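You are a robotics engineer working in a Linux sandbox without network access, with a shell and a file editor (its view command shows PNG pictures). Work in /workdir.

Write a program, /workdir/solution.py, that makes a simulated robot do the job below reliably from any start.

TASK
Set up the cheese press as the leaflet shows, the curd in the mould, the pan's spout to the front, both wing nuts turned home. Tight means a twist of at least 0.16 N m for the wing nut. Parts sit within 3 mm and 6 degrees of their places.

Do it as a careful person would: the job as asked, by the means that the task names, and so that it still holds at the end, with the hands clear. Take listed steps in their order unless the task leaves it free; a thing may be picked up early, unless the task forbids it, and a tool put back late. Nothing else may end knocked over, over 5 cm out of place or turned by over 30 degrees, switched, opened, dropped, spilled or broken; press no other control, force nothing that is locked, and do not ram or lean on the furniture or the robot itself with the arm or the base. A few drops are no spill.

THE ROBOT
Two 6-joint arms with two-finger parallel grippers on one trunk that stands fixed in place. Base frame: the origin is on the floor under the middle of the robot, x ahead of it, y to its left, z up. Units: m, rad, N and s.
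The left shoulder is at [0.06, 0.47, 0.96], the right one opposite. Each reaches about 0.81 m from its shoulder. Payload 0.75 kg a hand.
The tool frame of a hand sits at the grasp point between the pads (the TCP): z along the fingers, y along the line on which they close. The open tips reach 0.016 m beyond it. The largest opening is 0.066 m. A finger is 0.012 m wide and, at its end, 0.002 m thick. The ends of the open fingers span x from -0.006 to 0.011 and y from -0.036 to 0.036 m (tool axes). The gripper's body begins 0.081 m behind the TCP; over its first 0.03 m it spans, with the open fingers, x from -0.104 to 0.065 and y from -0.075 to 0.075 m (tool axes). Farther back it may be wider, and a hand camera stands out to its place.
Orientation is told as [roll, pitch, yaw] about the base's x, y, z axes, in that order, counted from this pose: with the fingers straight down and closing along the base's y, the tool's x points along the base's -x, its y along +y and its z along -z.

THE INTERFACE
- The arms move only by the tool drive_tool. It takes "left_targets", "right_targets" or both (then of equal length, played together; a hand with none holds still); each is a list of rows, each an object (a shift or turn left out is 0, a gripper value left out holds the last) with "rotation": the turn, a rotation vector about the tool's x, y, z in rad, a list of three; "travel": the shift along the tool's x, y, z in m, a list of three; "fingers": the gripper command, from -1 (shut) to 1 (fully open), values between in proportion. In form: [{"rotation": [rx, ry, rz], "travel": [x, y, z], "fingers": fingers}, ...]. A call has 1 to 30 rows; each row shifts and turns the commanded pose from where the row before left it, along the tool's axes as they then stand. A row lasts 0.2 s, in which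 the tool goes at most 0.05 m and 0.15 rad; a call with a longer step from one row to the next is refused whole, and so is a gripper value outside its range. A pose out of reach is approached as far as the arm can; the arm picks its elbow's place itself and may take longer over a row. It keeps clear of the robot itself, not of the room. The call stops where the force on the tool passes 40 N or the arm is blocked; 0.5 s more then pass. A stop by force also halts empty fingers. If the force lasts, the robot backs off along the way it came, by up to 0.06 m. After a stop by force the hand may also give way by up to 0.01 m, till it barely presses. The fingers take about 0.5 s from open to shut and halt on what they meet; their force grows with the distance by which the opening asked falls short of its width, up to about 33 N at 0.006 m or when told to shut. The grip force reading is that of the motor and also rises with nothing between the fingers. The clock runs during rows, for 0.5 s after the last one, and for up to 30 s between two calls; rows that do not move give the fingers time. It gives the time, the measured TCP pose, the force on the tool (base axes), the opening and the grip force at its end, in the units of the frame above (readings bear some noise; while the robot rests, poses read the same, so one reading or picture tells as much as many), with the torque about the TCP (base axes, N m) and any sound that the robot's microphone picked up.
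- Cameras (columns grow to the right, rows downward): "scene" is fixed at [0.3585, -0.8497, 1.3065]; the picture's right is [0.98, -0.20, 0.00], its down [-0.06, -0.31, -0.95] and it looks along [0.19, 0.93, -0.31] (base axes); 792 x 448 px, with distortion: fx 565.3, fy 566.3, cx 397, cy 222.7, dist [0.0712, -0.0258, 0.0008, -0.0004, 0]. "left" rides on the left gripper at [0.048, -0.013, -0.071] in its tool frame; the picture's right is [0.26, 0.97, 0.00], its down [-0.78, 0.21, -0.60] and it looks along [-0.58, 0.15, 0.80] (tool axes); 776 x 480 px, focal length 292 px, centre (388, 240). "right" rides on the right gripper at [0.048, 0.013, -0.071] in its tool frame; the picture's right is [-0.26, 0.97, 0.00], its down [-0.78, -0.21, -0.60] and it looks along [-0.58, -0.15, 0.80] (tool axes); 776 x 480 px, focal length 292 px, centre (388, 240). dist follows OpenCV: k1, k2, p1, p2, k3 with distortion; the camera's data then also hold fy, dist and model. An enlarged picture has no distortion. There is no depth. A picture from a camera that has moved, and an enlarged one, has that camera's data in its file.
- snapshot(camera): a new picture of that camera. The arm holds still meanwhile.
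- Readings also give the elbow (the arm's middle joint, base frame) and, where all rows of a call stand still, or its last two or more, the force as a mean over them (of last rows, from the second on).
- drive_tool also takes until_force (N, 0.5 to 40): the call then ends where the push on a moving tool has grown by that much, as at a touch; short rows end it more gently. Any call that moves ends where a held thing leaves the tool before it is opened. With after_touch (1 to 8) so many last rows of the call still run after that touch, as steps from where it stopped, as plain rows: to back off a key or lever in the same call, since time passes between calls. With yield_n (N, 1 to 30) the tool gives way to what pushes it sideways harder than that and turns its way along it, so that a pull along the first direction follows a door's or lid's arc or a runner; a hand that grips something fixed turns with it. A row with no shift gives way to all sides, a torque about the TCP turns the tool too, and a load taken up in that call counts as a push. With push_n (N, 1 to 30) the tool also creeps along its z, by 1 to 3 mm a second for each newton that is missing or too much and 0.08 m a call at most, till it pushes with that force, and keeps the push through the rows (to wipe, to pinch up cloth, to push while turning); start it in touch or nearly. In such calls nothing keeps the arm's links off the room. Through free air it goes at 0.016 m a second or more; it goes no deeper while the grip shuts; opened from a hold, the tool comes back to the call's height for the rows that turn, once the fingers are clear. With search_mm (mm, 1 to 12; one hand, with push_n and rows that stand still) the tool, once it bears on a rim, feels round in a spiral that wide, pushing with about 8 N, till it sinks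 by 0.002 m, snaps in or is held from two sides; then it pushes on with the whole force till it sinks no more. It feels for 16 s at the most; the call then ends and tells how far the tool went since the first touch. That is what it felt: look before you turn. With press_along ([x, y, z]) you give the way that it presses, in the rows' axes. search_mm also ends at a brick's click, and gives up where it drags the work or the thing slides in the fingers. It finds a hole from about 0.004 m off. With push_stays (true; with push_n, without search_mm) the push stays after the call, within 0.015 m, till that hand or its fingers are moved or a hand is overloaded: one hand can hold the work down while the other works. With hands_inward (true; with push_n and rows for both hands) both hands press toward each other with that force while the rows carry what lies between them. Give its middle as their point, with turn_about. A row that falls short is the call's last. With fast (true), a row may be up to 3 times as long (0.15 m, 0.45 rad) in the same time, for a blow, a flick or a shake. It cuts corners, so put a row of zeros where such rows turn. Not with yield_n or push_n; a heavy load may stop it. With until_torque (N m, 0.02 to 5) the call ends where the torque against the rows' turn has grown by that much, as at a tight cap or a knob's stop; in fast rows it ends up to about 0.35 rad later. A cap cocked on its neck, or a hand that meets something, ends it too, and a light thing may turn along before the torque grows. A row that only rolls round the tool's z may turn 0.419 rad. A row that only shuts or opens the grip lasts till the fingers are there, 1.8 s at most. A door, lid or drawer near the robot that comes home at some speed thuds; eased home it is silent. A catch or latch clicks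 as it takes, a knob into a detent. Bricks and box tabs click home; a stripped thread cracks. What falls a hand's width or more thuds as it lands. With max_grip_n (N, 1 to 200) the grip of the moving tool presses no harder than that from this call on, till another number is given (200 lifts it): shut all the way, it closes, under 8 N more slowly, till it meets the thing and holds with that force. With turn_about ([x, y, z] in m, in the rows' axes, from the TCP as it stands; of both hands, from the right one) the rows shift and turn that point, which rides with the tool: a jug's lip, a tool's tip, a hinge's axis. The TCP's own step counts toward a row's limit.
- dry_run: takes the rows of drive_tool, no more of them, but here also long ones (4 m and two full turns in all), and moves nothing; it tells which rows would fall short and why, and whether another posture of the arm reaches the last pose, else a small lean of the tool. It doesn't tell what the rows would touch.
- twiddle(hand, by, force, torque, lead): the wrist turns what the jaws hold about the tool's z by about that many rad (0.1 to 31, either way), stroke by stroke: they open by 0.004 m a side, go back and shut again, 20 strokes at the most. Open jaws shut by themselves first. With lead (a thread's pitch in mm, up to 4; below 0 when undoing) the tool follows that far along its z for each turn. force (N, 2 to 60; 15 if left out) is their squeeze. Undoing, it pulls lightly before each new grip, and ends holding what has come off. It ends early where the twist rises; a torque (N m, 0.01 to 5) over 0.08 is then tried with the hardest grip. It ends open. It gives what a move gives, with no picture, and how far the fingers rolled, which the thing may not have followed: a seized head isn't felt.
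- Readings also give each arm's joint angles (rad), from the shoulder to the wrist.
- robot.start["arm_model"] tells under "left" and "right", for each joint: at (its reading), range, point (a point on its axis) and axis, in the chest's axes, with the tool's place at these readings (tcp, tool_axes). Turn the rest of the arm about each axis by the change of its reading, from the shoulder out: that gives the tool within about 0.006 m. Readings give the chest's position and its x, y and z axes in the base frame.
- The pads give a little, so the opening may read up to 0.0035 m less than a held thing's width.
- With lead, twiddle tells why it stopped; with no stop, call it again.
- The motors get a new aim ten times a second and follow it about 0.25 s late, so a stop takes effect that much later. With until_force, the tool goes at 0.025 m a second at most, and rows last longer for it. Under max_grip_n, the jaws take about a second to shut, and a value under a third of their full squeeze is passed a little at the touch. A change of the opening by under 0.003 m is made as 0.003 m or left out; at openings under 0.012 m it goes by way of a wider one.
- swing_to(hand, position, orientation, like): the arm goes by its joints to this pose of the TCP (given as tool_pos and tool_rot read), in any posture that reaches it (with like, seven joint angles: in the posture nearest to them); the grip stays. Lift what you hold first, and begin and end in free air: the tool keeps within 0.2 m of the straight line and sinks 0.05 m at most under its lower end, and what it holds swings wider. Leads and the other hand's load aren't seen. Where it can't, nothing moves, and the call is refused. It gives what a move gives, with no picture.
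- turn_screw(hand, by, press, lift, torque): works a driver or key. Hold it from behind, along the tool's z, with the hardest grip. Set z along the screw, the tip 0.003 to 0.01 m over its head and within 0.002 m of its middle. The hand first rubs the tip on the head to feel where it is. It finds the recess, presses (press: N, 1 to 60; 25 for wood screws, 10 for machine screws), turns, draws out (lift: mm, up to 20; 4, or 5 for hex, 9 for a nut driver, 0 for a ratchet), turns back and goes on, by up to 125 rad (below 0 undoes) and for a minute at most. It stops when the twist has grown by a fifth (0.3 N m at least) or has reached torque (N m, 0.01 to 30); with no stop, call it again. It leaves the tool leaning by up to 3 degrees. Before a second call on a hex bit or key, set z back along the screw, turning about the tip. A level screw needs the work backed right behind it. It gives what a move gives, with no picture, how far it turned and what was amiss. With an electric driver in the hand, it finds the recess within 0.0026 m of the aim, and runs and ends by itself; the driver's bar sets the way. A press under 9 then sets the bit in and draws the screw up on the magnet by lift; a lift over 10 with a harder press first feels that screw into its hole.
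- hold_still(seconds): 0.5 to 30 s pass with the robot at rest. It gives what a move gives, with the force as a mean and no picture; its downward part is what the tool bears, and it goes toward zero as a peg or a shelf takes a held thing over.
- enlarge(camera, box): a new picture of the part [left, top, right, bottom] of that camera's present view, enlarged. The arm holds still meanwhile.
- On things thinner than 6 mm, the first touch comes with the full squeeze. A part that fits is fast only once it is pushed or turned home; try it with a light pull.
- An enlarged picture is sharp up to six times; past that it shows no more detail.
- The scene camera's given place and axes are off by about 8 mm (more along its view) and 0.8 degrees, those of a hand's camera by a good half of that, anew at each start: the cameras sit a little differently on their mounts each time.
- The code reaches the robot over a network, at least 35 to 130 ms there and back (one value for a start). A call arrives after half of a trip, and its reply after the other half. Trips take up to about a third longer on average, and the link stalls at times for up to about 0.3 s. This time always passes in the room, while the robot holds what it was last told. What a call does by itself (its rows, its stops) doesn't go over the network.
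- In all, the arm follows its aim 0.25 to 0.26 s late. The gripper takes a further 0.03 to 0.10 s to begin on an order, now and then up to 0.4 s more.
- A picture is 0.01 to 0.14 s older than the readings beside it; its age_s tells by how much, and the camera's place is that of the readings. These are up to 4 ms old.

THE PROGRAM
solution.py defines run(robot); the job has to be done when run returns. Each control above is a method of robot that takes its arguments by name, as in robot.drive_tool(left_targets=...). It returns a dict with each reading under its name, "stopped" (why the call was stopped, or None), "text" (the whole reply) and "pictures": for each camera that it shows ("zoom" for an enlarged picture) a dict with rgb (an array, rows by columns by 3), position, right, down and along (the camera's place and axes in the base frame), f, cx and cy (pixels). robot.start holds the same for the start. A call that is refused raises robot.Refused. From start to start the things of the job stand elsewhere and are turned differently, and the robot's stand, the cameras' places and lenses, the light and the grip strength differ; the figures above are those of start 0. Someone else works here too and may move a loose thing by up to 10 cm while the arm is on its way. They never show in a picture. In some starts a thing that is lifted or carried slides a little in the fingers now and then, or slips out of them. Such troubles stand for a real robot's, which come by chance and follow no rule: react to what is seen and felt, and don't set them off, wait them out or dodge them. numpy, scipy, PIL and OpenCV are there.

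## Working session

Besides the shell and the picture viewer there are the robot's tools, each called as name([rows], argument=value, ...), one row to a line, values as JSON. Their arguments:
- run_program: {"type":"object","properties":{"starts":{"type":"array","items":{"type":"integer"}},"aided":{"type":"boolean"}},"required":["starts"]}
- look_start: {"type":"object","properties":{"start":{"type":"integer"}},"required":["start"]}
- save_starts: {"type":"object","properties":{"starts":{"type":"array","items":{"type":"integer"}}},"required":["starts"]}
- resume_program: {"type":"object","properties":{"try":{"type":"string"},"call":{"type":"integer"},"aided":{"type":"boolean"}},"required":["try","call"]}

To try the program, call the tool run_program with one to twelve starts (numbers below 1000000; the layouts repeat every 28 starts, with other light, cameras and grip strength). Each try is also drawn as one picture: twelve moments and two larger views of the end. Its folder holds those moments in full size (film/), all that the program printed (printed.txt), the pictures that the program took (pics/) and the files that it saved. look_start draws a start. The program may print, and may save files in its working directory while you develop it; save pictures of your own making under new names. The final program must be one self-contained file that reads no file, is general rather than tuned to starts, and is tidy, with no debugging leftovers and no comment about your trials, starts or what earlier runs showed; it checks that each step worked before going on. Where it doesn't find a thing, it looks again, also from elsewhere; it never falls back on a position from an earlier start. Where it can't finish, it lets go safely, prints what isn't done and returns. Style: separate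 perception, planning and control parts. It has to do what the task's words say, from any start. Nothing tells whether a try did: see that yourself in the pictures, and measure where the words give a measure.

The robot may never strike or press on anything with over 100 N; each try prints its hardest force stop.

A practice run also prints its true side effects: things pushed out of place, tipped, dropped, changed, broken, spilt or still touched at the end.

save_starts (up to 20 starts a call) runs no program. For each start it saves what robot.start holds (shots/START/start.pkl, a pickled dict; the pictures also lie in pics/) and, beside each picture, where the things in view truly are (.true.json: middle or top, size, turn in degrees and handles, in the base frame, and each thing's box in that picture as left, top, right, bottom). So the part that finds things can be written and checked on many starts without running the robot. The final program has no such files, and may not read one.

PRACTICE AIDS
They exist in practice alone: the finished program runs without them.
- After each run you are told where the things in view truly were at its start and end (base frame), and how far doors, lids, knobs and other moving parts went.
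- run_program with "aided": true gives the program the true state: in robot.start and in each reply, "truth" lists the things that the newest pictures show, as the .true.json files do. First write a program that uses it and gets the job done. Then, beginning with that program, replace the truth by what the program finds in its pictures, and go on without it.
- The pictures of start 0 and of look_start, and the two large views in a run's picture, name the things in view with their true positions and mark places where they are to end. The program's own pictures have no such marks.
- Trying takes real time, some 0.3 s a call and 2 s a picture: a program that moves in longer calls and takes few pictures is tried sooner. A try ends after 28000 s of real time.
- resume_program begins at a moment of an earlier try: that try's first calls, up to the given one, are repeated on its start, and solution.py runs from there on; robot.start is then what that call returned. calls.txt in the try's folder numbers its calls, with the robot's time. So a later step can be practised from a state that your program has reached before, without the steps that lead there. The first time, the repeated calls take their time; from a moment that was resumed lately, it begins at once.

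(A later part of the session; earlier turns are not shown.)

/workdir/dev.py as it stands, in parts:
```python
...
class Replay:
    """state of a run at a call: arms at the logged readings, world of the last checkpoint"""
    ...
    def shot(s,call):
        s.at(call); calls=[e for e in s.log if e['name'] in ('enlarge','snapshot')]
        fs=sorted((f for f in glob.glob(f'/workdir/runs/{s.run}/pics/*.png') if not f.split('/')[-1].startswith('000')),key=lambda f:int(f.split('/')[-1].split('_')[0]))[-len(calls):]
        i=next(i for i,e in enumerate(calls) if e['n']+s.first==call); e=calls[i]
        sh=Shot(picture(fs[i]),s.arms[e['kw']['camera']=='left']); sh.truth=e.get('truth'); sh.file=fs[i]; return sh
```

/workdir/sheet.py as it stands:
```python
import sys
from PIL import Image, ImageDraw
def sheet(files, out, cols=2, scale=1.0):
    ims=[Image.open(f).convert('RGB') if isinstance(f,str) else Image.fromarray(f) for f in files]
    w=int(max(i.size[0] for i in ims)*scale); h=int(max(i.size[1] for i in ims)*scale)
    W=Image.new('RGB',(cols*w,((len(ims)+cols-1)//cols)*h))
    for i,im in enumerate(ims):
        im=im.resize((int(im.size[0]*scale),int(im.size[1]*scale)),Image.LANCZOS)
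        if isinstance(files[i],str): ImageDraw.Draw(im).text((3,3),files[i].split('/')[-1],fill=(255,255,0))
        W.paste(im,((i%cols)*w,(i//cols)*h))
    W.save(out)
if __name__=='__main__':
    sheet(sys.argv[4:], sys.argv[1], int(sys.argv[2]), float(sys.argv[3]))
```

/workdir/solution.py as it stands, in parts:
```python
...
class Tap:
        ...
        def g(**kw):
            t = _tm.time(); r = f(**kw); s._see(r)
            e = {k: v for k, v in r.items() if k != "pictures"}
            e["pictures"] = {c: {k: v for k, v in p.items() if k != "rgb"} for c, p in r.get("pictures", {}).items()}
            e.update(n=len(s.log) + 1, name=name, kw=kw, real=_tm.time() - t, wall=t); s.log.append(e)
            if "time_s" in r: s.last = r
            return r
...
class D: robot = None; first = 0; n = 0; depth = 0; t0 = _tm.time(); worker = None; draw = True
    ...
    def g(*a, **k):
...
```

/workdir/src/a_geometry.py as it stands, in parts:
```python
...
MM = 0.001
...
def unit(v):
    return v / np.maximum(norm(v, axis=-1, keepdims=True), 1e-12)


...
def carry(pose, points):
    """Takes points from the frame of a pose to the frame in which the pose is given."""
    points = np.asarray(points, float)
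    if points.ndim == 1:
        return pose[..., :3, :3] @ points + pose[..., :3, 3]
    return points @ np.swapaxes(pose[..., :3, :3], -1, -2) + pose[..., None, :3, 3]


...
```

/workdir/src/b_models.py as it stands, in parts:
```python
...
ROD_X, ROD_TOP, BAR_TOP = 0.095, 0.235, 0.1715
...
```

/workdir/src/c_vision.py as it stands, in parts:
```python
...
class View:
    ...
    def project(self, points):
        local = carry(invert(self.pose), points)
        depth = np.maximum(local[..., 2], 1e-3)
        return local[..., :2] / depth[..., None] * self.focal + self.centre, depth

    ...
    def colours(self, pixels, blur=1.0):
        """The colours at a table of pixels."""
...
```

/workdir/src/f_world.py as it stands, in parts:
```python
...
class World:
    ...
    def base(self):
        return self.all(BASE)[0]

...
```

View /tmp/a.jpg

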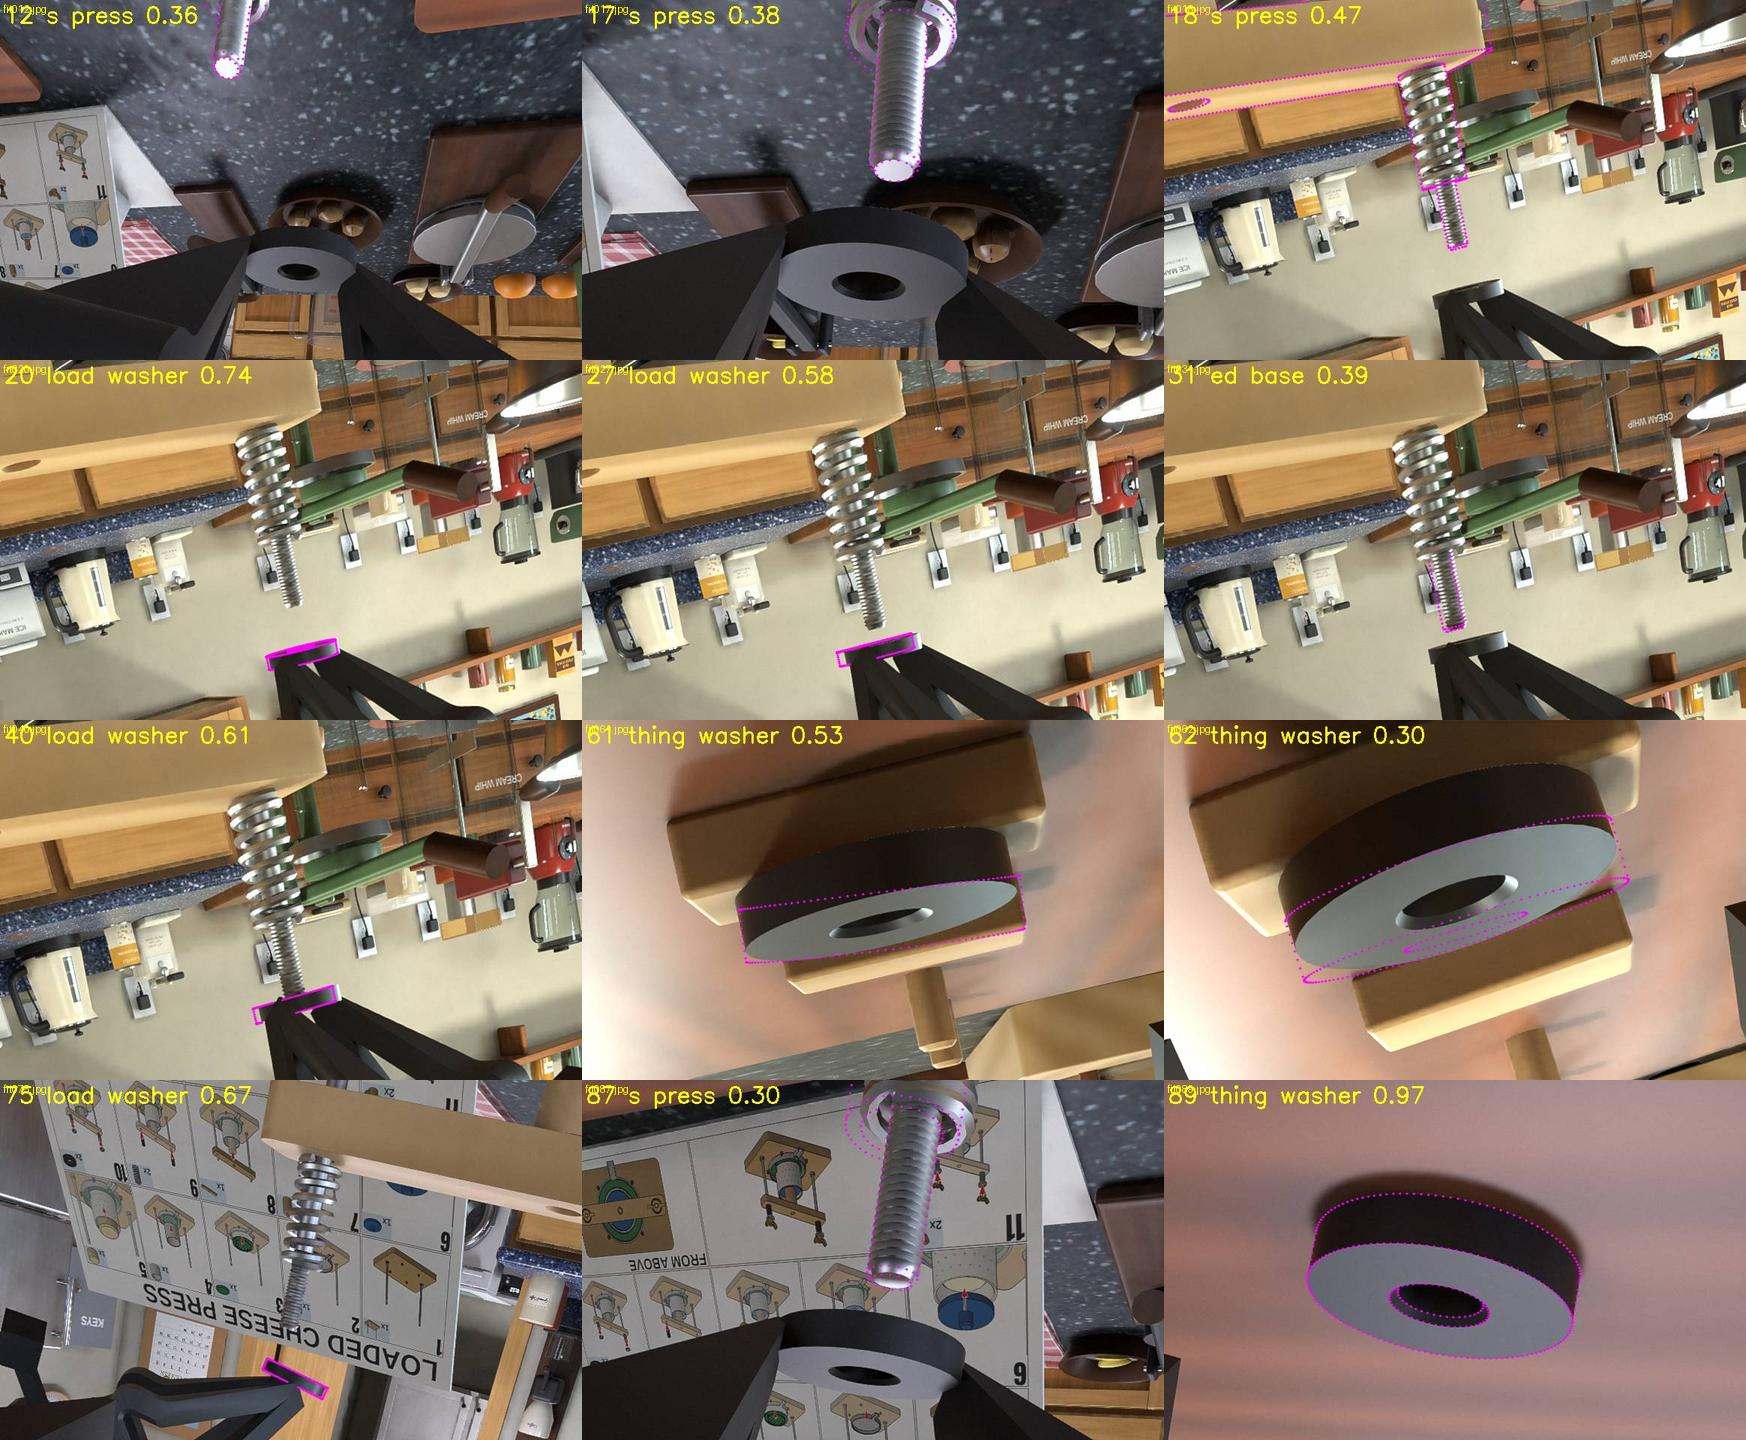

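```bash
cd /workdir && cat > t66.py <<'E'
from dev import *
import shutil
if not os.path.exists('runs/029_start0/state_361.pkl'): shutil.copy('runs/025_start0/state_361.pkl','runs/029_start0/')
R=Replay('029_start0',400); W=R.world
calls=[e['n']+R.first for e in R.log if e['name']=='enlarge']
ims=[]
for c in [c for c in calls if 393<=c<=410 or 451<=c<=458 or 479<=c<=485]:
    sh=R.shot(c); x=min((-ROD_X,ROD_X),key=lambda x:norm(sh.project(carry(W.base.pose,[x,0,.235]))[0]-sh.size/2))
    top=carry(W.base.pose,[x,0,.235]); toward=unit((sh.eye-top)*[1,1,0]); side=np.cross(Z,toward)
    u,z=np.meshgrid(np.arange(-12,12,.1),np.arange(-30,10,.1))
    P=top+(u[...,None]*side+z[...,None]*Z+2.5*toward)*MM
    im=sh.colours(sh.project(P)[0]); g=np.log(im.mean(2)+20)
    seg=g[(z[:,0]>-20)&(z[:,0]<-3)]; zz=z[(z[:,0]>-20)&(z[:,0]<-3),0]; seg=(seg-seg.mean(0))*np.hanning(len(seg))[:,None]
    ps=np.arange(.9,1.8,.005); A=abs(np.exp(2j*np.pi*zz/ps[:,None])@seg)/len(zz)*4
    k=A.sum(1).argmax(); print(c,sh.arm.side,'px/mm %.1f'%(sh.focal/sh.project(top)[1]*MM),'pitch %.3f'%ps[k],'amp %.2f'%A[k].max(),'floor %.3f'%np.median(A[k]))
    im=np.uint8(im[::-1]).copy(); cv2.polylines(im,[np.int32(np.c_[np.arange(240),399-A[k]*400])],False,(255,255,0))
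    ims.append(im)
sheet(ims,'/tmp/a.jpg',7,1)
E
python3 t66.py
```

```text
393 left px/mm 10.1 pitch 1.255 amp 0.24 floor 0.030
395 left px/mm 5.1 pitch 1.795 amp 0.02 floor 0.006
399 left px/mm 8.5 pitch 1.275 amp 0.13 floor 0.023
400 right px/mm 3.4 pitch 1.255 amp 0.22 floor 0.008
404 left px/mm 10.7 pitch 1.275 amp 0.18 floor 0.037
405 right px/mm 3.7 pitch 1.260 amp 0.25 floor 0.008
408 left px/mm 10.7 pitch 1.275 amp 0.22 floor 0.039
409 right px/mm 3.7 pitch 1.260 amp 0.29 floor 0.009
451 right px/mm 6.7 pitch 1.250 amp 0.27 floor 0.041
453 right px/mm 6.2 pitch 1.255 amp 0.29 floor 0.032
457 right px/mm 7.7 pitch 1.260 amp 0.21 floor 0.051
458 left px/mm 3.2 pitch 1.255 amp 0.13 floor 0.014
479 left px/mm 8.5 pitch 1.245 amp 0.19 floor 0.028
481 left px/mm 5.5 pitch 1.730 amp 0.09 floor 0.025
485 left px/mm 8.9 pitch 1.255 amp 0.14 floor 0.016
```

View /tmp/a.jpg

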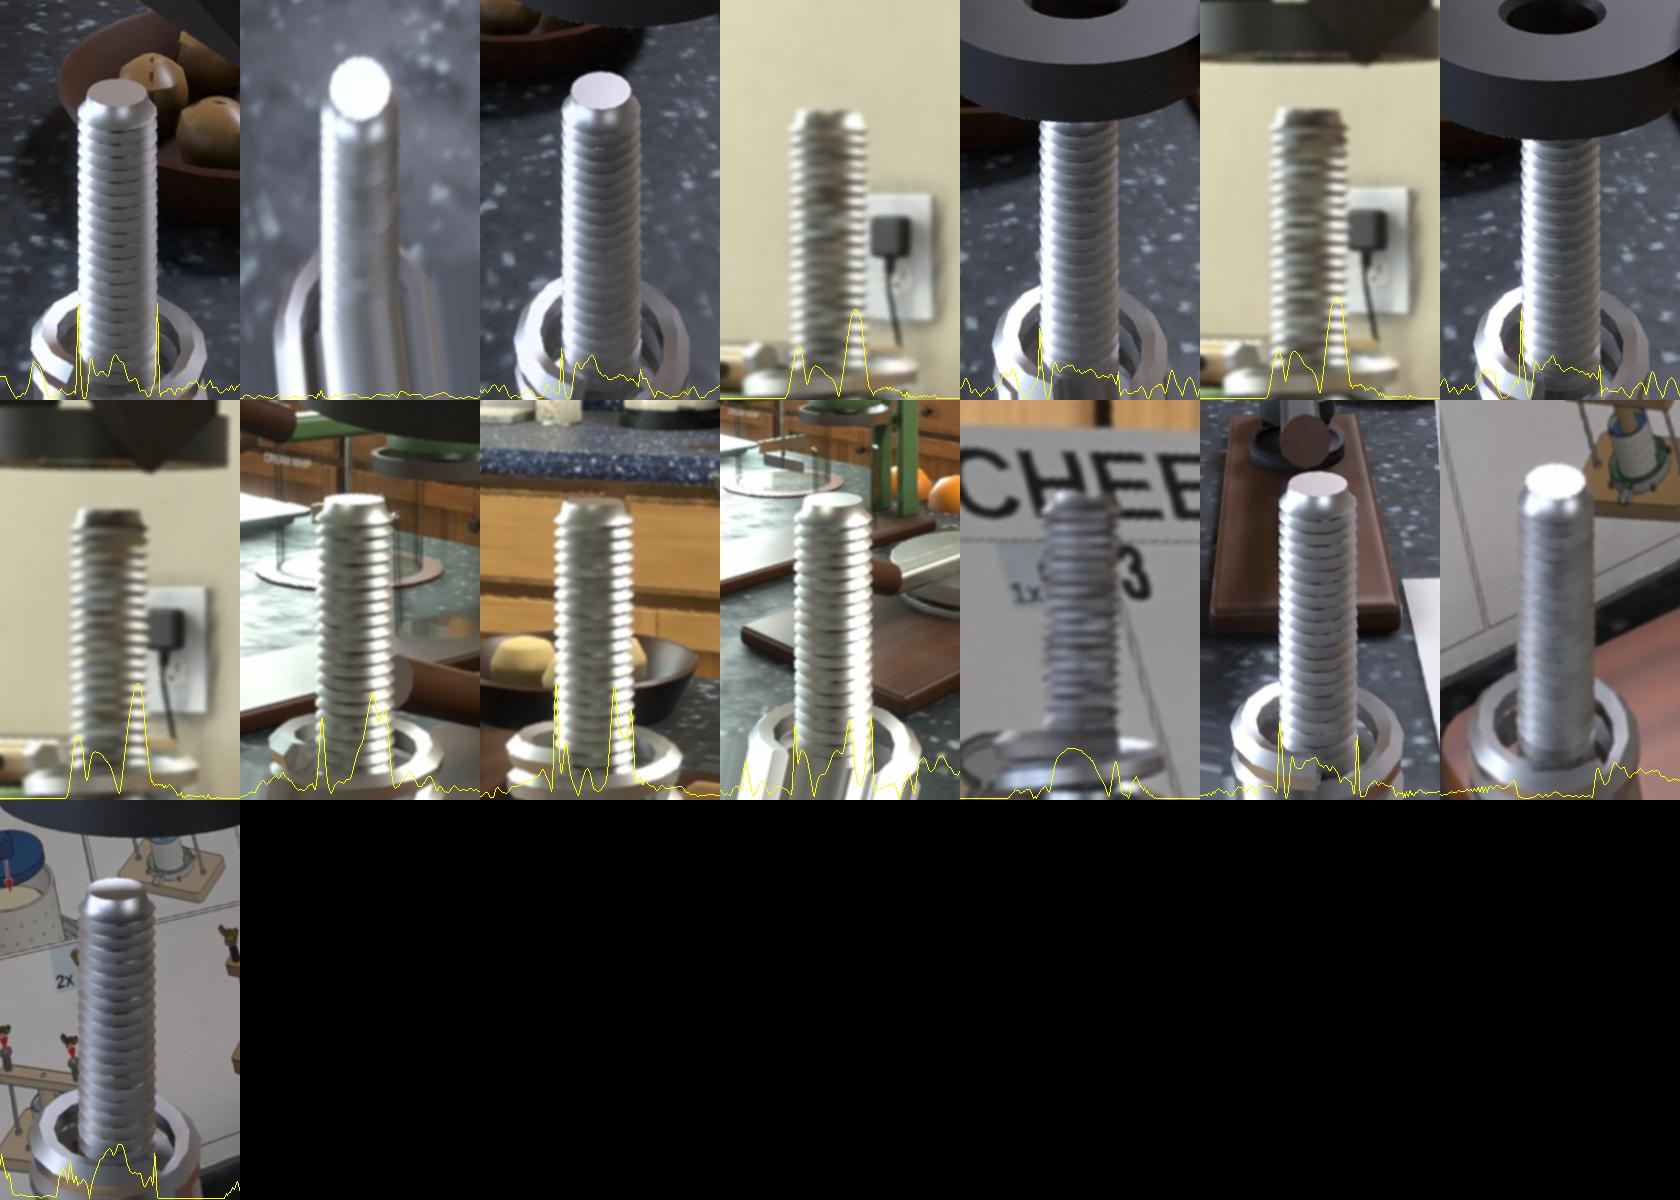

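```bash
cd /workdir && ls && wc -l src/*.py && cat src/o_insertion.py
```

```text
__pycache__
ba.py
calall.py
cl.py
dbg.pkl
dev.py
e1.py
e2.py
e3.py
ed.py
exp
fs.py
lg.py
m1.py
m2.py
m3.py
m4.py
m5.py
m6.py
mk.py
mk.sh
mkcal.py
o.png
o1.txt
o2.txt
old
pics
q.py
runs
sheet.py
shots
solution.py
src
start0
sv.py
t1.py
t10.py
t11.py
t12.py
t13.py
t14.py
t15.py
t16.py
t17.py
t18.py
t19.py
t2.py
t20.py
t21.py
t22.py
t23.py
t24.py
t25.py
t26.py
t27.py
t28.py
t29.py
t3.py
t30.py
t31.py
t32.py
t33.py
t34.py
t35.py
t36.py
t37.py
t38.py
t39.py
t4.py
t40.py
t41.py
t42.py
t43.py
t44.py
t45.py
t46.py
t47.py
t48.py
t49.py
t5.py
t50.py
t51.py
t52.py
t53.py
t54.py
t55.py
t56.py
t57.py
t58.py
t59.py
t6.py
t60.py
t61.py
t62.py
t63.py
t64.py
t65.py
t66.py
t7.py
t8.py
t9.py
tr.py
truth_all.txt
util.py
   328 src/a_geometry.py
   102 src/b_models.py
   213 src/c_vision.py
   140 src/d_calibration.py
    81 src/e_search.py
   283 src/f_world.py
   471 src/g_plan.py
   220 src/h_press.py
   109 src/kin0.py
   166 src/m_control.py
   435 src/n_skills.py
   123 src/o_insertion.py
    12 src/z_job.py
  2683 total


class Insertion:
    """Lines a held part up with its guide, lowers it and lets it go. Heights count from the part's seat.

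    A camera judges distances poorly, so over the rods the other hand's camera watches from the side.
    """

    def __init__(self, worker, step, visit):
        self.worker, self.world, self.step, self.grip = worker, worker.world, step, visit.grip
        self.arm, self.load, self.part = visit.arm, visit.arm.load, visit.arm.load.thing
        spot = invert(step.place(self.world)) @ visit.spot.pose
        self.release, self.entry = place_of(spot)[2], (step.entry - step.height) * MM
        self.on_seat = shift(-self.release * Z) @ spot @ visit.grip.tool @ self.load.pose
        self.planned, self.sightings, self.watcher = self.load.pose, [], None

    def wanted(self, height):
        return self.step.place(self.world) @ shift(height * Z) @ self.on_seat

    def tool_at(self, height):
        return self.wanted(height) @ invert(self.load.pose)

    def off_by(self, height):
        return self.part.corners - carry(self.wanted(height), self.part.kind.shape.corners)

    def rod_scene(self):
        marks = self.step.landmarks(self.world)
        return np.r_[marks, marks - 0.05 * Z, self.part.corners[::1 + len(self.part.corners) // 12]]

    def post_watcher(self):
        watcher, jaws = self.worker.other(self.arm), unit(self.arm.tool[:3, 1] * [1, 1, 0])
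        _, posture = plan_view(self.worker.room(watcher), [watcher], self.rod_scene(), np.outer([-1, 1], jaws) + 0.45 * Z,
                               0.2 + 0.7 * self.part.kind.shape.radius)
        self.worker.travel(watcher, posture, FULL_OPENING)
        self.watcher, self.load.anchor, self.load.support = watcher, None, 1.0

    def side_views(self):
        if not self.watcher:
            return []
        view = registered(self.world, self.watcher.close_up(self.rod_scene()).behind(*self.arm.bodies))
        return [view] if view else []

    def look(self):
        """Measures the guide and the held part; returns the hand's picture, in which the part hides what lies behind it."""
        self.part.pose = self.arm.tool @ self.load.pose
        shot = self.arm.close_up(np.r_[self.part.corners, self.step.landmarks(self.world)])
        self.sight_guide([*self.sightings, shot.behind(self.part.body)])
        self.worker.check_load(self.arm, [shot, *self.side_views()])
        return shot.behind(self.part.body)

    def sight_guide(self, shots):
        """Measures the press from all pictures that show it, then the guide's place across the last view."""
        world, step, marks = self.world, self.step, self.step.landmarks(self.world)
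        shots = [shot for shot in shots if shot.shows(marks).mean() > 0.3]
        if shots and not measure_press(world, shots, doubt(1.5, 0.7, 0, 0.8), 6 if len(shots) < 3 else 3):
            raise Lost(world.base)
        if shots and step.guide is not BASE:
            measure_thing(world, shots[-2:], world.part(step.guide), doubt(0.7, 0.5, 0, 0), 2)
        elif shots and step.x:
            along = marks[0] - shots[-1].eye
            measure_press(world, shots[-1:], np.array([0, 1, 0.7, 0, 0, 0]) * MM, 2,
                          shift(marks[0]) @ turn(Z, math.atan2(along[1], along[0])))

    def has_slid(self):
        """Whether the part is held so differently that the hand's place has to be planned anew."""
        change = difference(invert(self.planned), invert(self.load.pose))
        return norm(change[:3]) > 5 * MM or norm(change[3:]) > 8 * DEG

    def line_up(self, aside):
        for _ in range(3):
            self.arm.settle(shift(aside) @ self.tool_at(self.entry + (8 if self.part.kind is SPRING else 4) * MM))
            self.look()
            if norm((self.off_by(self.entry) - aside).mean(0)[:2]) < 0.8 * MM:
                break

    def sinks(self, height, aside, speed):
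        self.arm.glide(shift(aside) @ self.tool_at(height if height > MM else -0.5 * MM), speed)
        self.part.pose = self.arm.tool @ self.load.pose
        self.worker.check_load(self.arm, [self.arm.close_up(self.part.corners), *self.side_views()])
        off = self.off_by(height)
        return (off[:, 2].max() if self.part.kind is BAR else off[:, 2].mean()) < 5 * MM and norm(off.mean(0)[:2]) < 7 * MM

    def lower(self):
        """Tries the guide's middle twice, then places round it."""
        trial = self.entry - 12 * MM if self.entry - self.release > 18 * MM else self.release
        for attempt, bearing in enumerate(CHANCE.uniform(0, 2 * math.pi) + 2 * math.pi / 3 * np.arange(5)):
            aside = 1.5 * MM * turn(Z, bearing)[:3, 0] * (attempt > 1)
            self.line_up(aside)
            if self.sinks(trial, aside, 0.02) and (trial == self.release or self.sinks(self.release, 0 * aside, 0.04)):
                return True
            self.arm.glide(shift((self.entry + 0.016 - self.off_by(0)[:, 2].min()) * Z) @ self.arm.tool, 0.04)
            if self.has_slid():
                return False
        raise Trouble(f"the {self.part.kind.name} does not go in")

    def check_seat(self):
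        part, seat = self.part, self.part.pose
        shot = self.arm.close_up(np.r_[part.corners, part.corners + min(self.entry, 0.025) * Z], 1.3)
        if not measure_on_guide(self.world, [shot, *self.side_views()], part, self.entry):
            raise Lost(part)
        off = difference(seat, part.pose)
        if norm(off[:2]) > (8 if part.kind is CURD else 4) * MM or abs(off[2]) > 4.5 * MM or norm(off[3:5]) > 5 * DEG:
            raise Trouble(f"the {part.kind.name} does not sit right")
        part.pose = seat @ nudge(off * [1, 1, 0, 0, 0, 1])
        self.world.seated[self.step] = part

    def run(self):
        """Seats the part, unless it has slid in the fingers."""
        worker, arm, above = self.worker, self.arm, self.entry + 0.016
        for posture in plan_sightings(worker.room(arm), arm, self.tool_at(above), self.step.landmarks(self.world)):
            worker.travel(arm, posture)
            self.sightings.append(self.look())
        if self.has_slid():
            return
        worker.travel(arm, arm.posture(self.tool_at(above)))
        if self.step.entry * MM > BAR_TOP:
            self.part.pose = arm.tool @ self.load.pose
            self.post_watcher()
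            self.look()
        if not self.has_slid() and self.lower():
            self.part.pose = self.wanted(0)
            worker.let_go(arm, self.grip.opening)
            self.check_seat()
```

```bash
cd /workdir && cat src/n_skills.py
```

```text
# ---- Skills -----------------------------------------------------------------------------

class Lost(Trouble):
    """A thing is not where it was thought to be."""

    def __init__(self, thing):
        super().__init__(f"the {thing.kind.name} was lost from sight")
        self.thing = thing


class Worker:
    """Both arms and what they know."""

    LOOKOUTS = np.array([[0.29, 0.34, 0.75, 0.74, 1.63, 1.43], [0.7, -0.11, 1.35, 0.41, 1.23, 2.07],
                         [-0.31, 0.15, 1.0, 0.23, 1.41, 2.77], [-0.34, -0.53, 1.69, 0.67, 1.55, 1.22],
                         [0.75, -0.15, 1.2, 0, 1.95, 0], [1.14, -0.03, 1.29, -0.7, 1.4, -2.69],
                         [0.77, 0.13, 1.08, -0.45, 1.31, -2.56], [0.22, 0.3, 0.82, -0.93, 1.91, -2.85]])

    def __init__(self, robot):
        self.arms = [Arm(robot, "right"), Arm(robot, "left")]
        self.world, self.lost = None, []

    # Getting about

    def other(self, arm):
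        return self.arms[1 - self.arms.index(arm)]

    def room(self, arm=None):
        """What is in the way of an arm: the other arm and all things but its own load."""
        others = [self.other(arm)] if arm else [holder for holder in self.arms if holder.load]
        return Room(self.world, self.arms, [arm.load.thing] if arm and arm.load else [],
                    [body for other in others for body in other.bodies])

    def go(self, arm, goal):
        if np.isnan(goal).any():
            raise Trouble(f"the {arm.side} arm does not reach there")
        if abs(arm.q - goal).max() > 0.03:
            arm.go(plan_path(self.room(arm), arm, goal))

    def park(self, arm):
        self.go(arm, PARKED * arm.mirror)

    def travel(self, arm, goal, opening=None):
        """Clears the other arm away and goes to a posture, with the fingers as narrow as may be."""
        if not self.other(arm).load:
            self.park(self.other(arm))
        if opening and opening < arm.opening - 3 * MM:
            if self.room(arm).crowding(arm, arm.q, travel_probe(opening)) > 1:
                self.park(arm)
            arm.open(opening)
        self.go(arm, goal)
        if opening and opening > arm.opening + 3 * MM:
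            arm.open(opening)

    def look_at(self, points, direction, distance):
        arm, posture = plan_view(self.room(), self.arms, points, direction, distance)
        self.travel(arm, posture, FULL_OPENING)
        return arm.close_up(points)

    # Finding things

    def look_round(self):
        """Pictures of the whole workplace from high above it."""
        shots = []
        for arm in self.arms:
            for posture in self.LOOKOUTS * arm.mirror:
                if self.world:
                    self.travel(arm, posture, FULL_OPENING)
                else:
                    arm.go([posture])
                shots.append(arm.snapshot())
            arm.go([PARKED * arm.mirror])
        return shots

    def look_over(self, point):
        """Pictures of the surroundings of a point from three sides."""
        ring = [*point[:2], self.world.height + 0.04] + 0.1 * turn(Z, circle(8))[:, :3, 0]
        return [self.look_at(ring, np.array(direction), 0.24) for direction in ([-0.6, 0, 1], [0, -0.5, 1], [0, 0.5, 1])]

    def find(self, kind, survey, near=None):
        """Adds one more thing of a kind to the world; a doubtful find gets a close look."""
        for thing, support in search(self.world, survey, kind, near):
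            if support < SURE and self.world.backdrop is not None:
                shots = [self.look_at(thing.corners, np.array([-0.4, side, 1]), 0.14) for side in (-0.4, 0.4)]
                thing.pose, support = fit_pose(shots, *thing.body, doubt(5, 2, 5, 10), narrowing(8), others=self.world.bodies())
            if support > SEEN + 0.05:
                thing.pose = levelled(thing.pose) if kind in (BASE, BOARD) else thing.pose
                self.world.things.append(thing)
                return thing
        return None

    def get_to_know(self):
        """Calibrates the arms and finds all things."""
        for arm in self.arms:
            arm.swing(np.r_[arm.q[0], arm.q[1] - 0.3, arm.q[2:4], 1.9, arm.q[5]])
        shots = self.look_round()
        for arm in self.arms:
            calibrate_camera(arm, [shot for shot in shots if shot.arm is arm])
        for shot in shots:
            shot.calibrate()
        height, _ = calibrate_joints(self.arms, shots)
        self.world, survey = World(height), Survey(shots, height)
        for kind in (BOARD, BOARD, BASE):
            if not self.find(kind, survey):
                raise Trouble(f"no {kind.name} to be seen")
        self.world.chart_fixtures(survey)
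        self.world.chart_counter(survey)
        for kind in (GRID, FOLLOWER, PAN, CURD, BAR, MOULD, NUT, NUT, PUSHER, WASHER, WASHER, SPRING, SPRING):
            if not self.find(kind, survey) and not self.find(kind, Survey(self.look_round(), height)):
                raise Trouble(f"no {kind.name} to be seen")
        self.world.chart_counter(survey)

    def find_again(self, thing):
        """Looks for a thing near its last place, then everywhere."""
        world = self.world
        for near in (thing.centre, None):
            survey = Survey(self.look_round() if near is None else self.look_over(near), world.height)
            sought = world.press if thing.kind is BASE else [thing]
            known, world.things = world.things, [other for other in world.things if other not in sought]
            try:
                found = self.find(thing.kind, survey, near)
            finally:
                world.things = known
            if found and thing.kind is BASE:
                world.move_press(found.pose @ turn(Z, math.pi * (found.pose[:3, 0] @ thing.pose[:3, 0] < 0)))
            elif found:
                thing.pose = found.pose
            if found:
                return
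        raise Trouble(f"the {thing.kind.name} is nowhere to be seen")

    def find_front(self):
        """Turns the base's frame so that its lettered side is toward -y."""
        base, scores = self.world.base, {}
        for side in sorted((-1, 1), key=lambda side: side * base.pose[0, 1]):
            face = carry(base.pose, [(x, side * 0.081, 0.014) for x in np.linspace(-0.1, 0.1, 9)])
            shot = self.look_at(np.r_[face, face + 0.03 * Z], side * base.pose[:3, 1] + 0.8 * Z, 0.2)
            if not measure_press(self.world, [shot], doubt(4, 1, 0, 2), 8):
                raise Lost(base)
            scores[side] = lettering(shot, base, side)
            if not 2.5 < scores[side] < 8:
                break
        side = max(scores, key=scores.get)
        if (side > 0) == (scores[side] > 2.5):
            base.pose = base.pose @ turn(Z, math.pi)

    # Taking and putting down

    def grasp(self, thing, visit):
        """Grips a thing, unless it lies so differently that the plan has to be made anew."""
        arm, grip, planned = visit.arm, visit.grip, thing.corners
        squared = HOME if visit.spot.giver else invert(thing.pose) @ visit.spot.pose

        def tool(back=0.0):
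            return thing.pose @ squared @ grip.tool @ shift(-back * Z)

        self.travel(arm, arm.posture(tool(APPROACH)), grip.opening)
        if not measure_thing(self.world, [arm.close_up(thing.corners, 1.6)], thing, doubt(4, 1.5, 4, 8), 10):
            raise Lost(thing)
        if norm(thing.corners - planned, axis=1).max() > 0.012:
            return False
        arm.glide(tool(0.018))
        if not measure_thing(self.world, [arm.close_up(thing.corners)], thing, doubt(1, 0.7, 2, 3), 3):
            raise Lost(thing)
        arm.settle(tool(), 1.2 * MM)
        arm.shut(CURD_GRIP if thing.kind is CURD else 200)
        if not arm.grips(grip.width):
            self.let_go(arm, grip.opening)
            raise Lost(thing)
        held = invert(arm.tool) @ thing.pose @ squared
        arm.load = Load(thing, shift(-carry(held, place_of(grip.tool))[1] * Y) @ held, grip.width)
        return True

    def take(self, thing, visit):
        arm = visit.arm
        if self.grasp(thing, visit):
            giver = self.other(arm)
            if giver.load:
                self.let_go(giver, giver.load.width + FINGER_PLAY)
                self.park(giver)
            arm.glide(shift(visit.spot.rise * Z) @ arm.tool)
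            self.check_load(arm)

    def check_load(self, arm, shots=None):
        """Measures how the held thing sits in the fingers.

        The hand's own camera cannot measure the squeezed curd or a spring, so without a side view these are only felt.
        """
        load, thing = arm.load, arm.load.thing
        thing.pose = arm.tool @ load.pose
        if thing.kind in (CURD, SPRING):
            shots = [shot for shot in shots or [] if shot.arm is not arm]
        elif not shots:
            shots = [arm.close_up(thing.corners)]
        if not arm.grips(load.width) or (shots and not measure_load(shots, arm.tool, load)):
            raise Lost(thing)
        thing.pose = arm.tool @ load.pose

    def let_go(self, arm, opening):
        arm.open(opening)
        arm.glide(arm.tool @ shift(-APPROACH * Z))

    def put_down(self, visit):
        arm, load = visit.arm, visit.arm.load
        thing, pose = load.thing, visit.spot.pose @ visit.grip.tool @ load.pose
        self.travel(arm, arm.posture(shift(visit.spot.rise * Z) @ pose @ invert(load.pose)))
        if thing not in self.lost:
            self.check_load(arm)
        arm.settle(shift(6 * MM * Z) @ pose @ invert(load.pose), 1.5 * MM)
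        arm.glide(shift(-0.5 * MM * Z) @ pose @ invert(load.pose), 0.03)
        thing.pose = pose
        self.let_go(arm, visit.grip.opening)
        if not measure_thing(self.world, [arm.close_up(thing.corners, 1.6)], thing, doubt(3, 1, 4, 6), 8):
            raise Lost(thing)

    def hand_over(self, giving, taking):
        giver = giving.arm
        self.travel(giver, giver.posture(giving.spot.pose @ giving.grip.tool))
        self.check_load(giver)
        self.take(giver.load.thing, taking)

    def bring(self, thing, goals, rise=0.03):
        """Takes a thing, by way of other places if need be; returns the visit that puts it at a goal."""
        for _ in range(12):
            sunk = 0.5 * MM - Room(self.world, [], [thing]).distance(thing.corners).min()
            thing.pose = shift(np.clip(sunk, 0, 3 * MM) * Z) @ thing.pose
            try:
                visits = plan_transfer(self.world, self.arms, thing, goals, rise)
            except NoWay:
                for arm in self.arms:
                    if arm.load:
                        self.shed(arm)
                raise
            if not visits[0].arm.load:
                self.take(thing, visits[0])
            elif visits[0].spot.final:
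                return visits[0]
            elif visits[0].spot.giver:
                self.hand_over(*visits[:2])
            else:
                self.put_down(visits[0])
                rise = 0.03
        raise Trouble(f"the {thing.kind.name} could not be taken")

    def set_aside(self, thing, keep_out=()):
        spots = stagings(self.world, thing, keep_out)
        self.put_down(self.bring(thing, [Spot(spot.pose, cost=spot.cost, final=True) for spot in spots[:300]]))

    def shed(self, arm):
        """Lays down a thing that is held too crookedly for any plan, and lets it tip into a pose of its own."""
        thing, held = arm.load.thing, shift(-place_of(arm.load.pose)) @ arm.load.pose
        spots = stagings(self.world, thing, rests=[*leaning(0, np.arange(-30, 61, 30) * DEG) @ held])
        goals = [Spot(shift(2 * MM * Z) @ spot.pose, cost=spot.cost, final=True) for spot in spots[:400]]
        self.put_down(plan_transfer(self.world, self.arms, thing, goals)[0])
        raise Lost(thing)

    # Moving the base

    def drag(self, pull):
        arm, world = pull.arm, self.world
        self.travel(arm, arm.posture(world.base.pose @ pull.grip @ shift(-APPROACH * Z)), ROD_OPENING)
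        if not measure_press(world, [arm.snapshot()], doubt(4, 1, 0, 2), 8):
            raise Lost(world.base)
        arm.settle(world.base.pose @ pull.grip, 1.5 * MM)
        arm.shut()
        start = arm.tool
        arm.glide(shift(pull.travel + DRAG_LAG * unit(pull.travel)) @ start, 0.04)
        arm.relax()
        world.move_press(dragged(world.base.pose, pull.rod, (place_of(arm.tool) - place_of(start))[None] * [1, 1, 0])[0, -1])
        self.let_go(arm, ROD_OPENING)
        if not measure_press(world, [arm.snapshot()], doubt(4, 1, 0, 5), 14):
            raise Lost(world.base)

    def place_base(self):
        """Clears the way and slides the base to where the arms can work on it."""
        world = self.world
        for _ in range(3):
            goal = plan_workplace(world, self.arms)
            if misplacement(world.base.pose, goal) < 0.012:
                return
            way = swept_by_base(world.base.pose, goal)
            for thing in world.things:
                if thing.kind not in (BASE, BOARD) and min(Placed(*body).distance(thing.corners).min() for body in way) < 0:
                    self.set_aside(thing, way)
            for _ in range(12):
                if misplacement(world.base.pose, goal) < 0.012:
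                    return
                pull = plan_pull(world, self.arms, goal)
                if not pull:
                    break
                self.drag(pull)

    # Seating a part

    def look_into_press(self, *parts):
        """Measures the press and some of its parts from above."""
        world = self.world
        top = parts[0].corners * [1, 1, 0] + max(other.corners[:, 2].max() for other in world.press[1:]) * Z
        shot = self.look_at(np.r_[top, carry(world.base.pose, PLINTH.corners * [0.7, 0.7, 0] + 0.028 * Z)], Z, 0.24)
        if not measure_press(world, [shot], doubt(2, 0.7, 0, 1), 6):
            raise Lost(world.base)
        for part in parts:
            measure_thing(world, [shot], part, doubt(2.5, 0, 0, 0), 7, FAINT)
        return shot

    def slide(self, part, move, overshoot=0 * Z):
        """Grips a seated part and moves it on its seat."""
        visit = plan_transfer(self.world, self.arms, part, [Spot(move @ part.pose, 0, final=True)], 0)[0]
        arm, before = visit.arm, part.pose
        if self.grasp(part, visit):
            goal = move @ before @ invert(visit.spot.pose) @ arm.tool
            arm.glide(shift(overshoot) @ goal, 0.02)
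            arm.settle(goal)
            self.let_go(arm, visit.grip.opening)
            part.pose = move @ before

    def align(self, step):
        """Sees to it that a seated part is in the middle of the press, with its spout or tab as on the leaflet."""
        world, part = self.world, self.world.seated[step]
        for _ in range(4):
            shot = self.look_into_press(part, *world.press[3:4])
            if part.kind.period:
                part.pose = best_heading([shot], *part.body, circle(240), world.hiding([shot], [part]))
            seat = world.base.pose @ step.seat
            off = difference(seat, part.pose) * [1, 1, 0, 0, 0, part.kind.period > 0]
            if norm(off[:2]) < 2 * MM and abs(off[5]) < 3.5 * DEG:
                return
            if abs(off[5]) > 30 * DEG:
                break
            self.slide(part, seat @ invert(seat @ nudge(off)))
        del world.seated[step]
        raise Trouble(f"the {step.kind.name} does not sit right")

    def centre_curd(self):
        """Pushes the curd to the middle with the mould, which has a little play."""
        world = self.world
        curd, mould = world.part(CURD), world.part(MOULD)
        for _ in range(3):
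            self.look_into_press(mould, curd)
            places = np.array([place_of(part.pose) for part in (world.base, mould, curd)]) * [1, 1, 0]
            if cdist(places, places).max() < 2.4 * MM:
                return
            off = places[2] - places[:2]
            self.slide(mould, shift(places[0] - places[1]), -6 * MM * unit(off.sum(0)) * (norm(off, axis=1).max() > 1.5 * MM))
            curd.pose = shift(-0.6 * off[0]) @ curd.pose

    def fit(self, step):
        world, seat = self.world, step.place(self.world)
        for attempt in itertools.count():
            if step in world.seated:
                break
            if attempt == 4:
                raise Trouble(f"the {step.kind.name} keeps sliding in the fingers")
            thing = min((thing for thing in world.all(step.kind) if thing not in world.press),
                        key=lambda thing: norm(thing.centre - place_of(seat)) - any(
                            arm.load and arm.load.thing is thing for arm in self.arms))
            above = place_of(seat)[2] + (step.entry + 16 - step.height) * MM - thing.corners[:, 2].min()
            on_guide = norm((thing.centre - carry(seat, step.kind.shape.centre))[:2]) < 0.02
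            Insertion(self, step, self.bring(thing, step.goals(seat), max(0.03, above * on_guide))).run()
        if step.kind in (PAN, GRID, PUSHER):
            self.align(step)
        elif step.kind is CURD:
            self.centre_curd()

    # Turning a nut

    def reach_nut(self, nut):
        """Puts an open hand round a nut; returns the arm, its lean and the bearing at which its strokes end."""
        arm, lean, last = plan_strokes(Room(self.world, self.arms, [nut]), self.arms, nut.pose)

        def tool():
            return stroke_tools(place_of(nut.pose) + WING_HEIGHT * Z, last + 45 * DEG, lean)

        self.travel(arm, arm.posture(tool() @ shift(-APPROACH * Z)), STROKE_OPENING)
        if not measure_press(self.world, [arm.snapshot()], doubt(3, 1, 0, 2), 8):
            raise Lost(self.world.base)
        arm.glide(tool())
        self.watch_nut(arm, nut)
        return arm, lean, last

    def watch_nut(self, arm, nut):
        """Measures a nut on its rod; returns how far it lags behind the turns that it was given."""
        expected = heading(nut.pose)
        if not measure_nut(self.world, arm.close_up(nut.corners, 2), nut):
            raise Lost(self.world.base)
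        return wrap(heading(nut.pose) - expected, math.pi)

    def face_nut(self, arm, nut, lean, last):
        """Swings the open hand round a nut to where the next stroke begins."""
        point, first, _ = nut_grip(nut.pose, last)
        now = first + wrap(heading(arm.tool, 1) - math.pi / 2 - first)
        arm.follow([arm.posture(stroke_tools(point, np.linspace(now, first, 12)[1:], lean))], 0.2, rest=1)

    def stroke(self, arm, nut, lean, last, squeeze, most=math.pi, **options):
        """Grips a nut by its hub or by its wing tips, turns it clockwise and lets it go."""
        point, first, width = nut_grip(nut.pose, last)
        sweep = min(first - last, most)
        arm.settle(stroke_tools(point, first, lean), 1.2 * MM)
        arm.shut(squeeze)
        if not arm.grips(width):
            arm.open(STROKE_OPENING)
            raise Trouble("the nut was not gripped")
        arm.follow([arm.posture(stroke_tools(point, np.linspace(first, first - sweep, 12)[1:], lean))], 0.1, rest=2, **options)
        nut.pose = nut.pose @ turn(Z, -sweep) @ shift(-PITCH * sweep / (2 * math.pi) * Z)
        arm.open(STROKE_OPENING)

    # Mishaps

    def recover(self):
        """Gets the hands free and finds what was lost."""
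        for arm in self.arms:
            if arm.load and not arm.grips(arm.load.width):
                self.lost += [arm.load.thing] * (arm.load.thing not in self.lost)
                arm.open(arm.load.width + FINGER_PLAY)
            elif arm.load and self.lost:
                self.set_aside(arm.load.thing)
        while self.lost:
            self.find_again(self.lost[-1])
            self.lost.pop()

    def persist(self, task, *arguments):
        """Does a task; after a mishap it sorts things out and tries again, as long as there is hope."""
        patience = 12
        while True:
            try:
                self.recover()
                return task(*arguments)
            except Trouble as trouble:
                if isinstance(trouble, Lost) and trouble.thing not in self.lost:
                    self.lost.append(trouble.thing)
                patience -= 2 if isinstance(trouble, (Lost, Stopped)) else 3
                if patience <= 0:
                    raise
```

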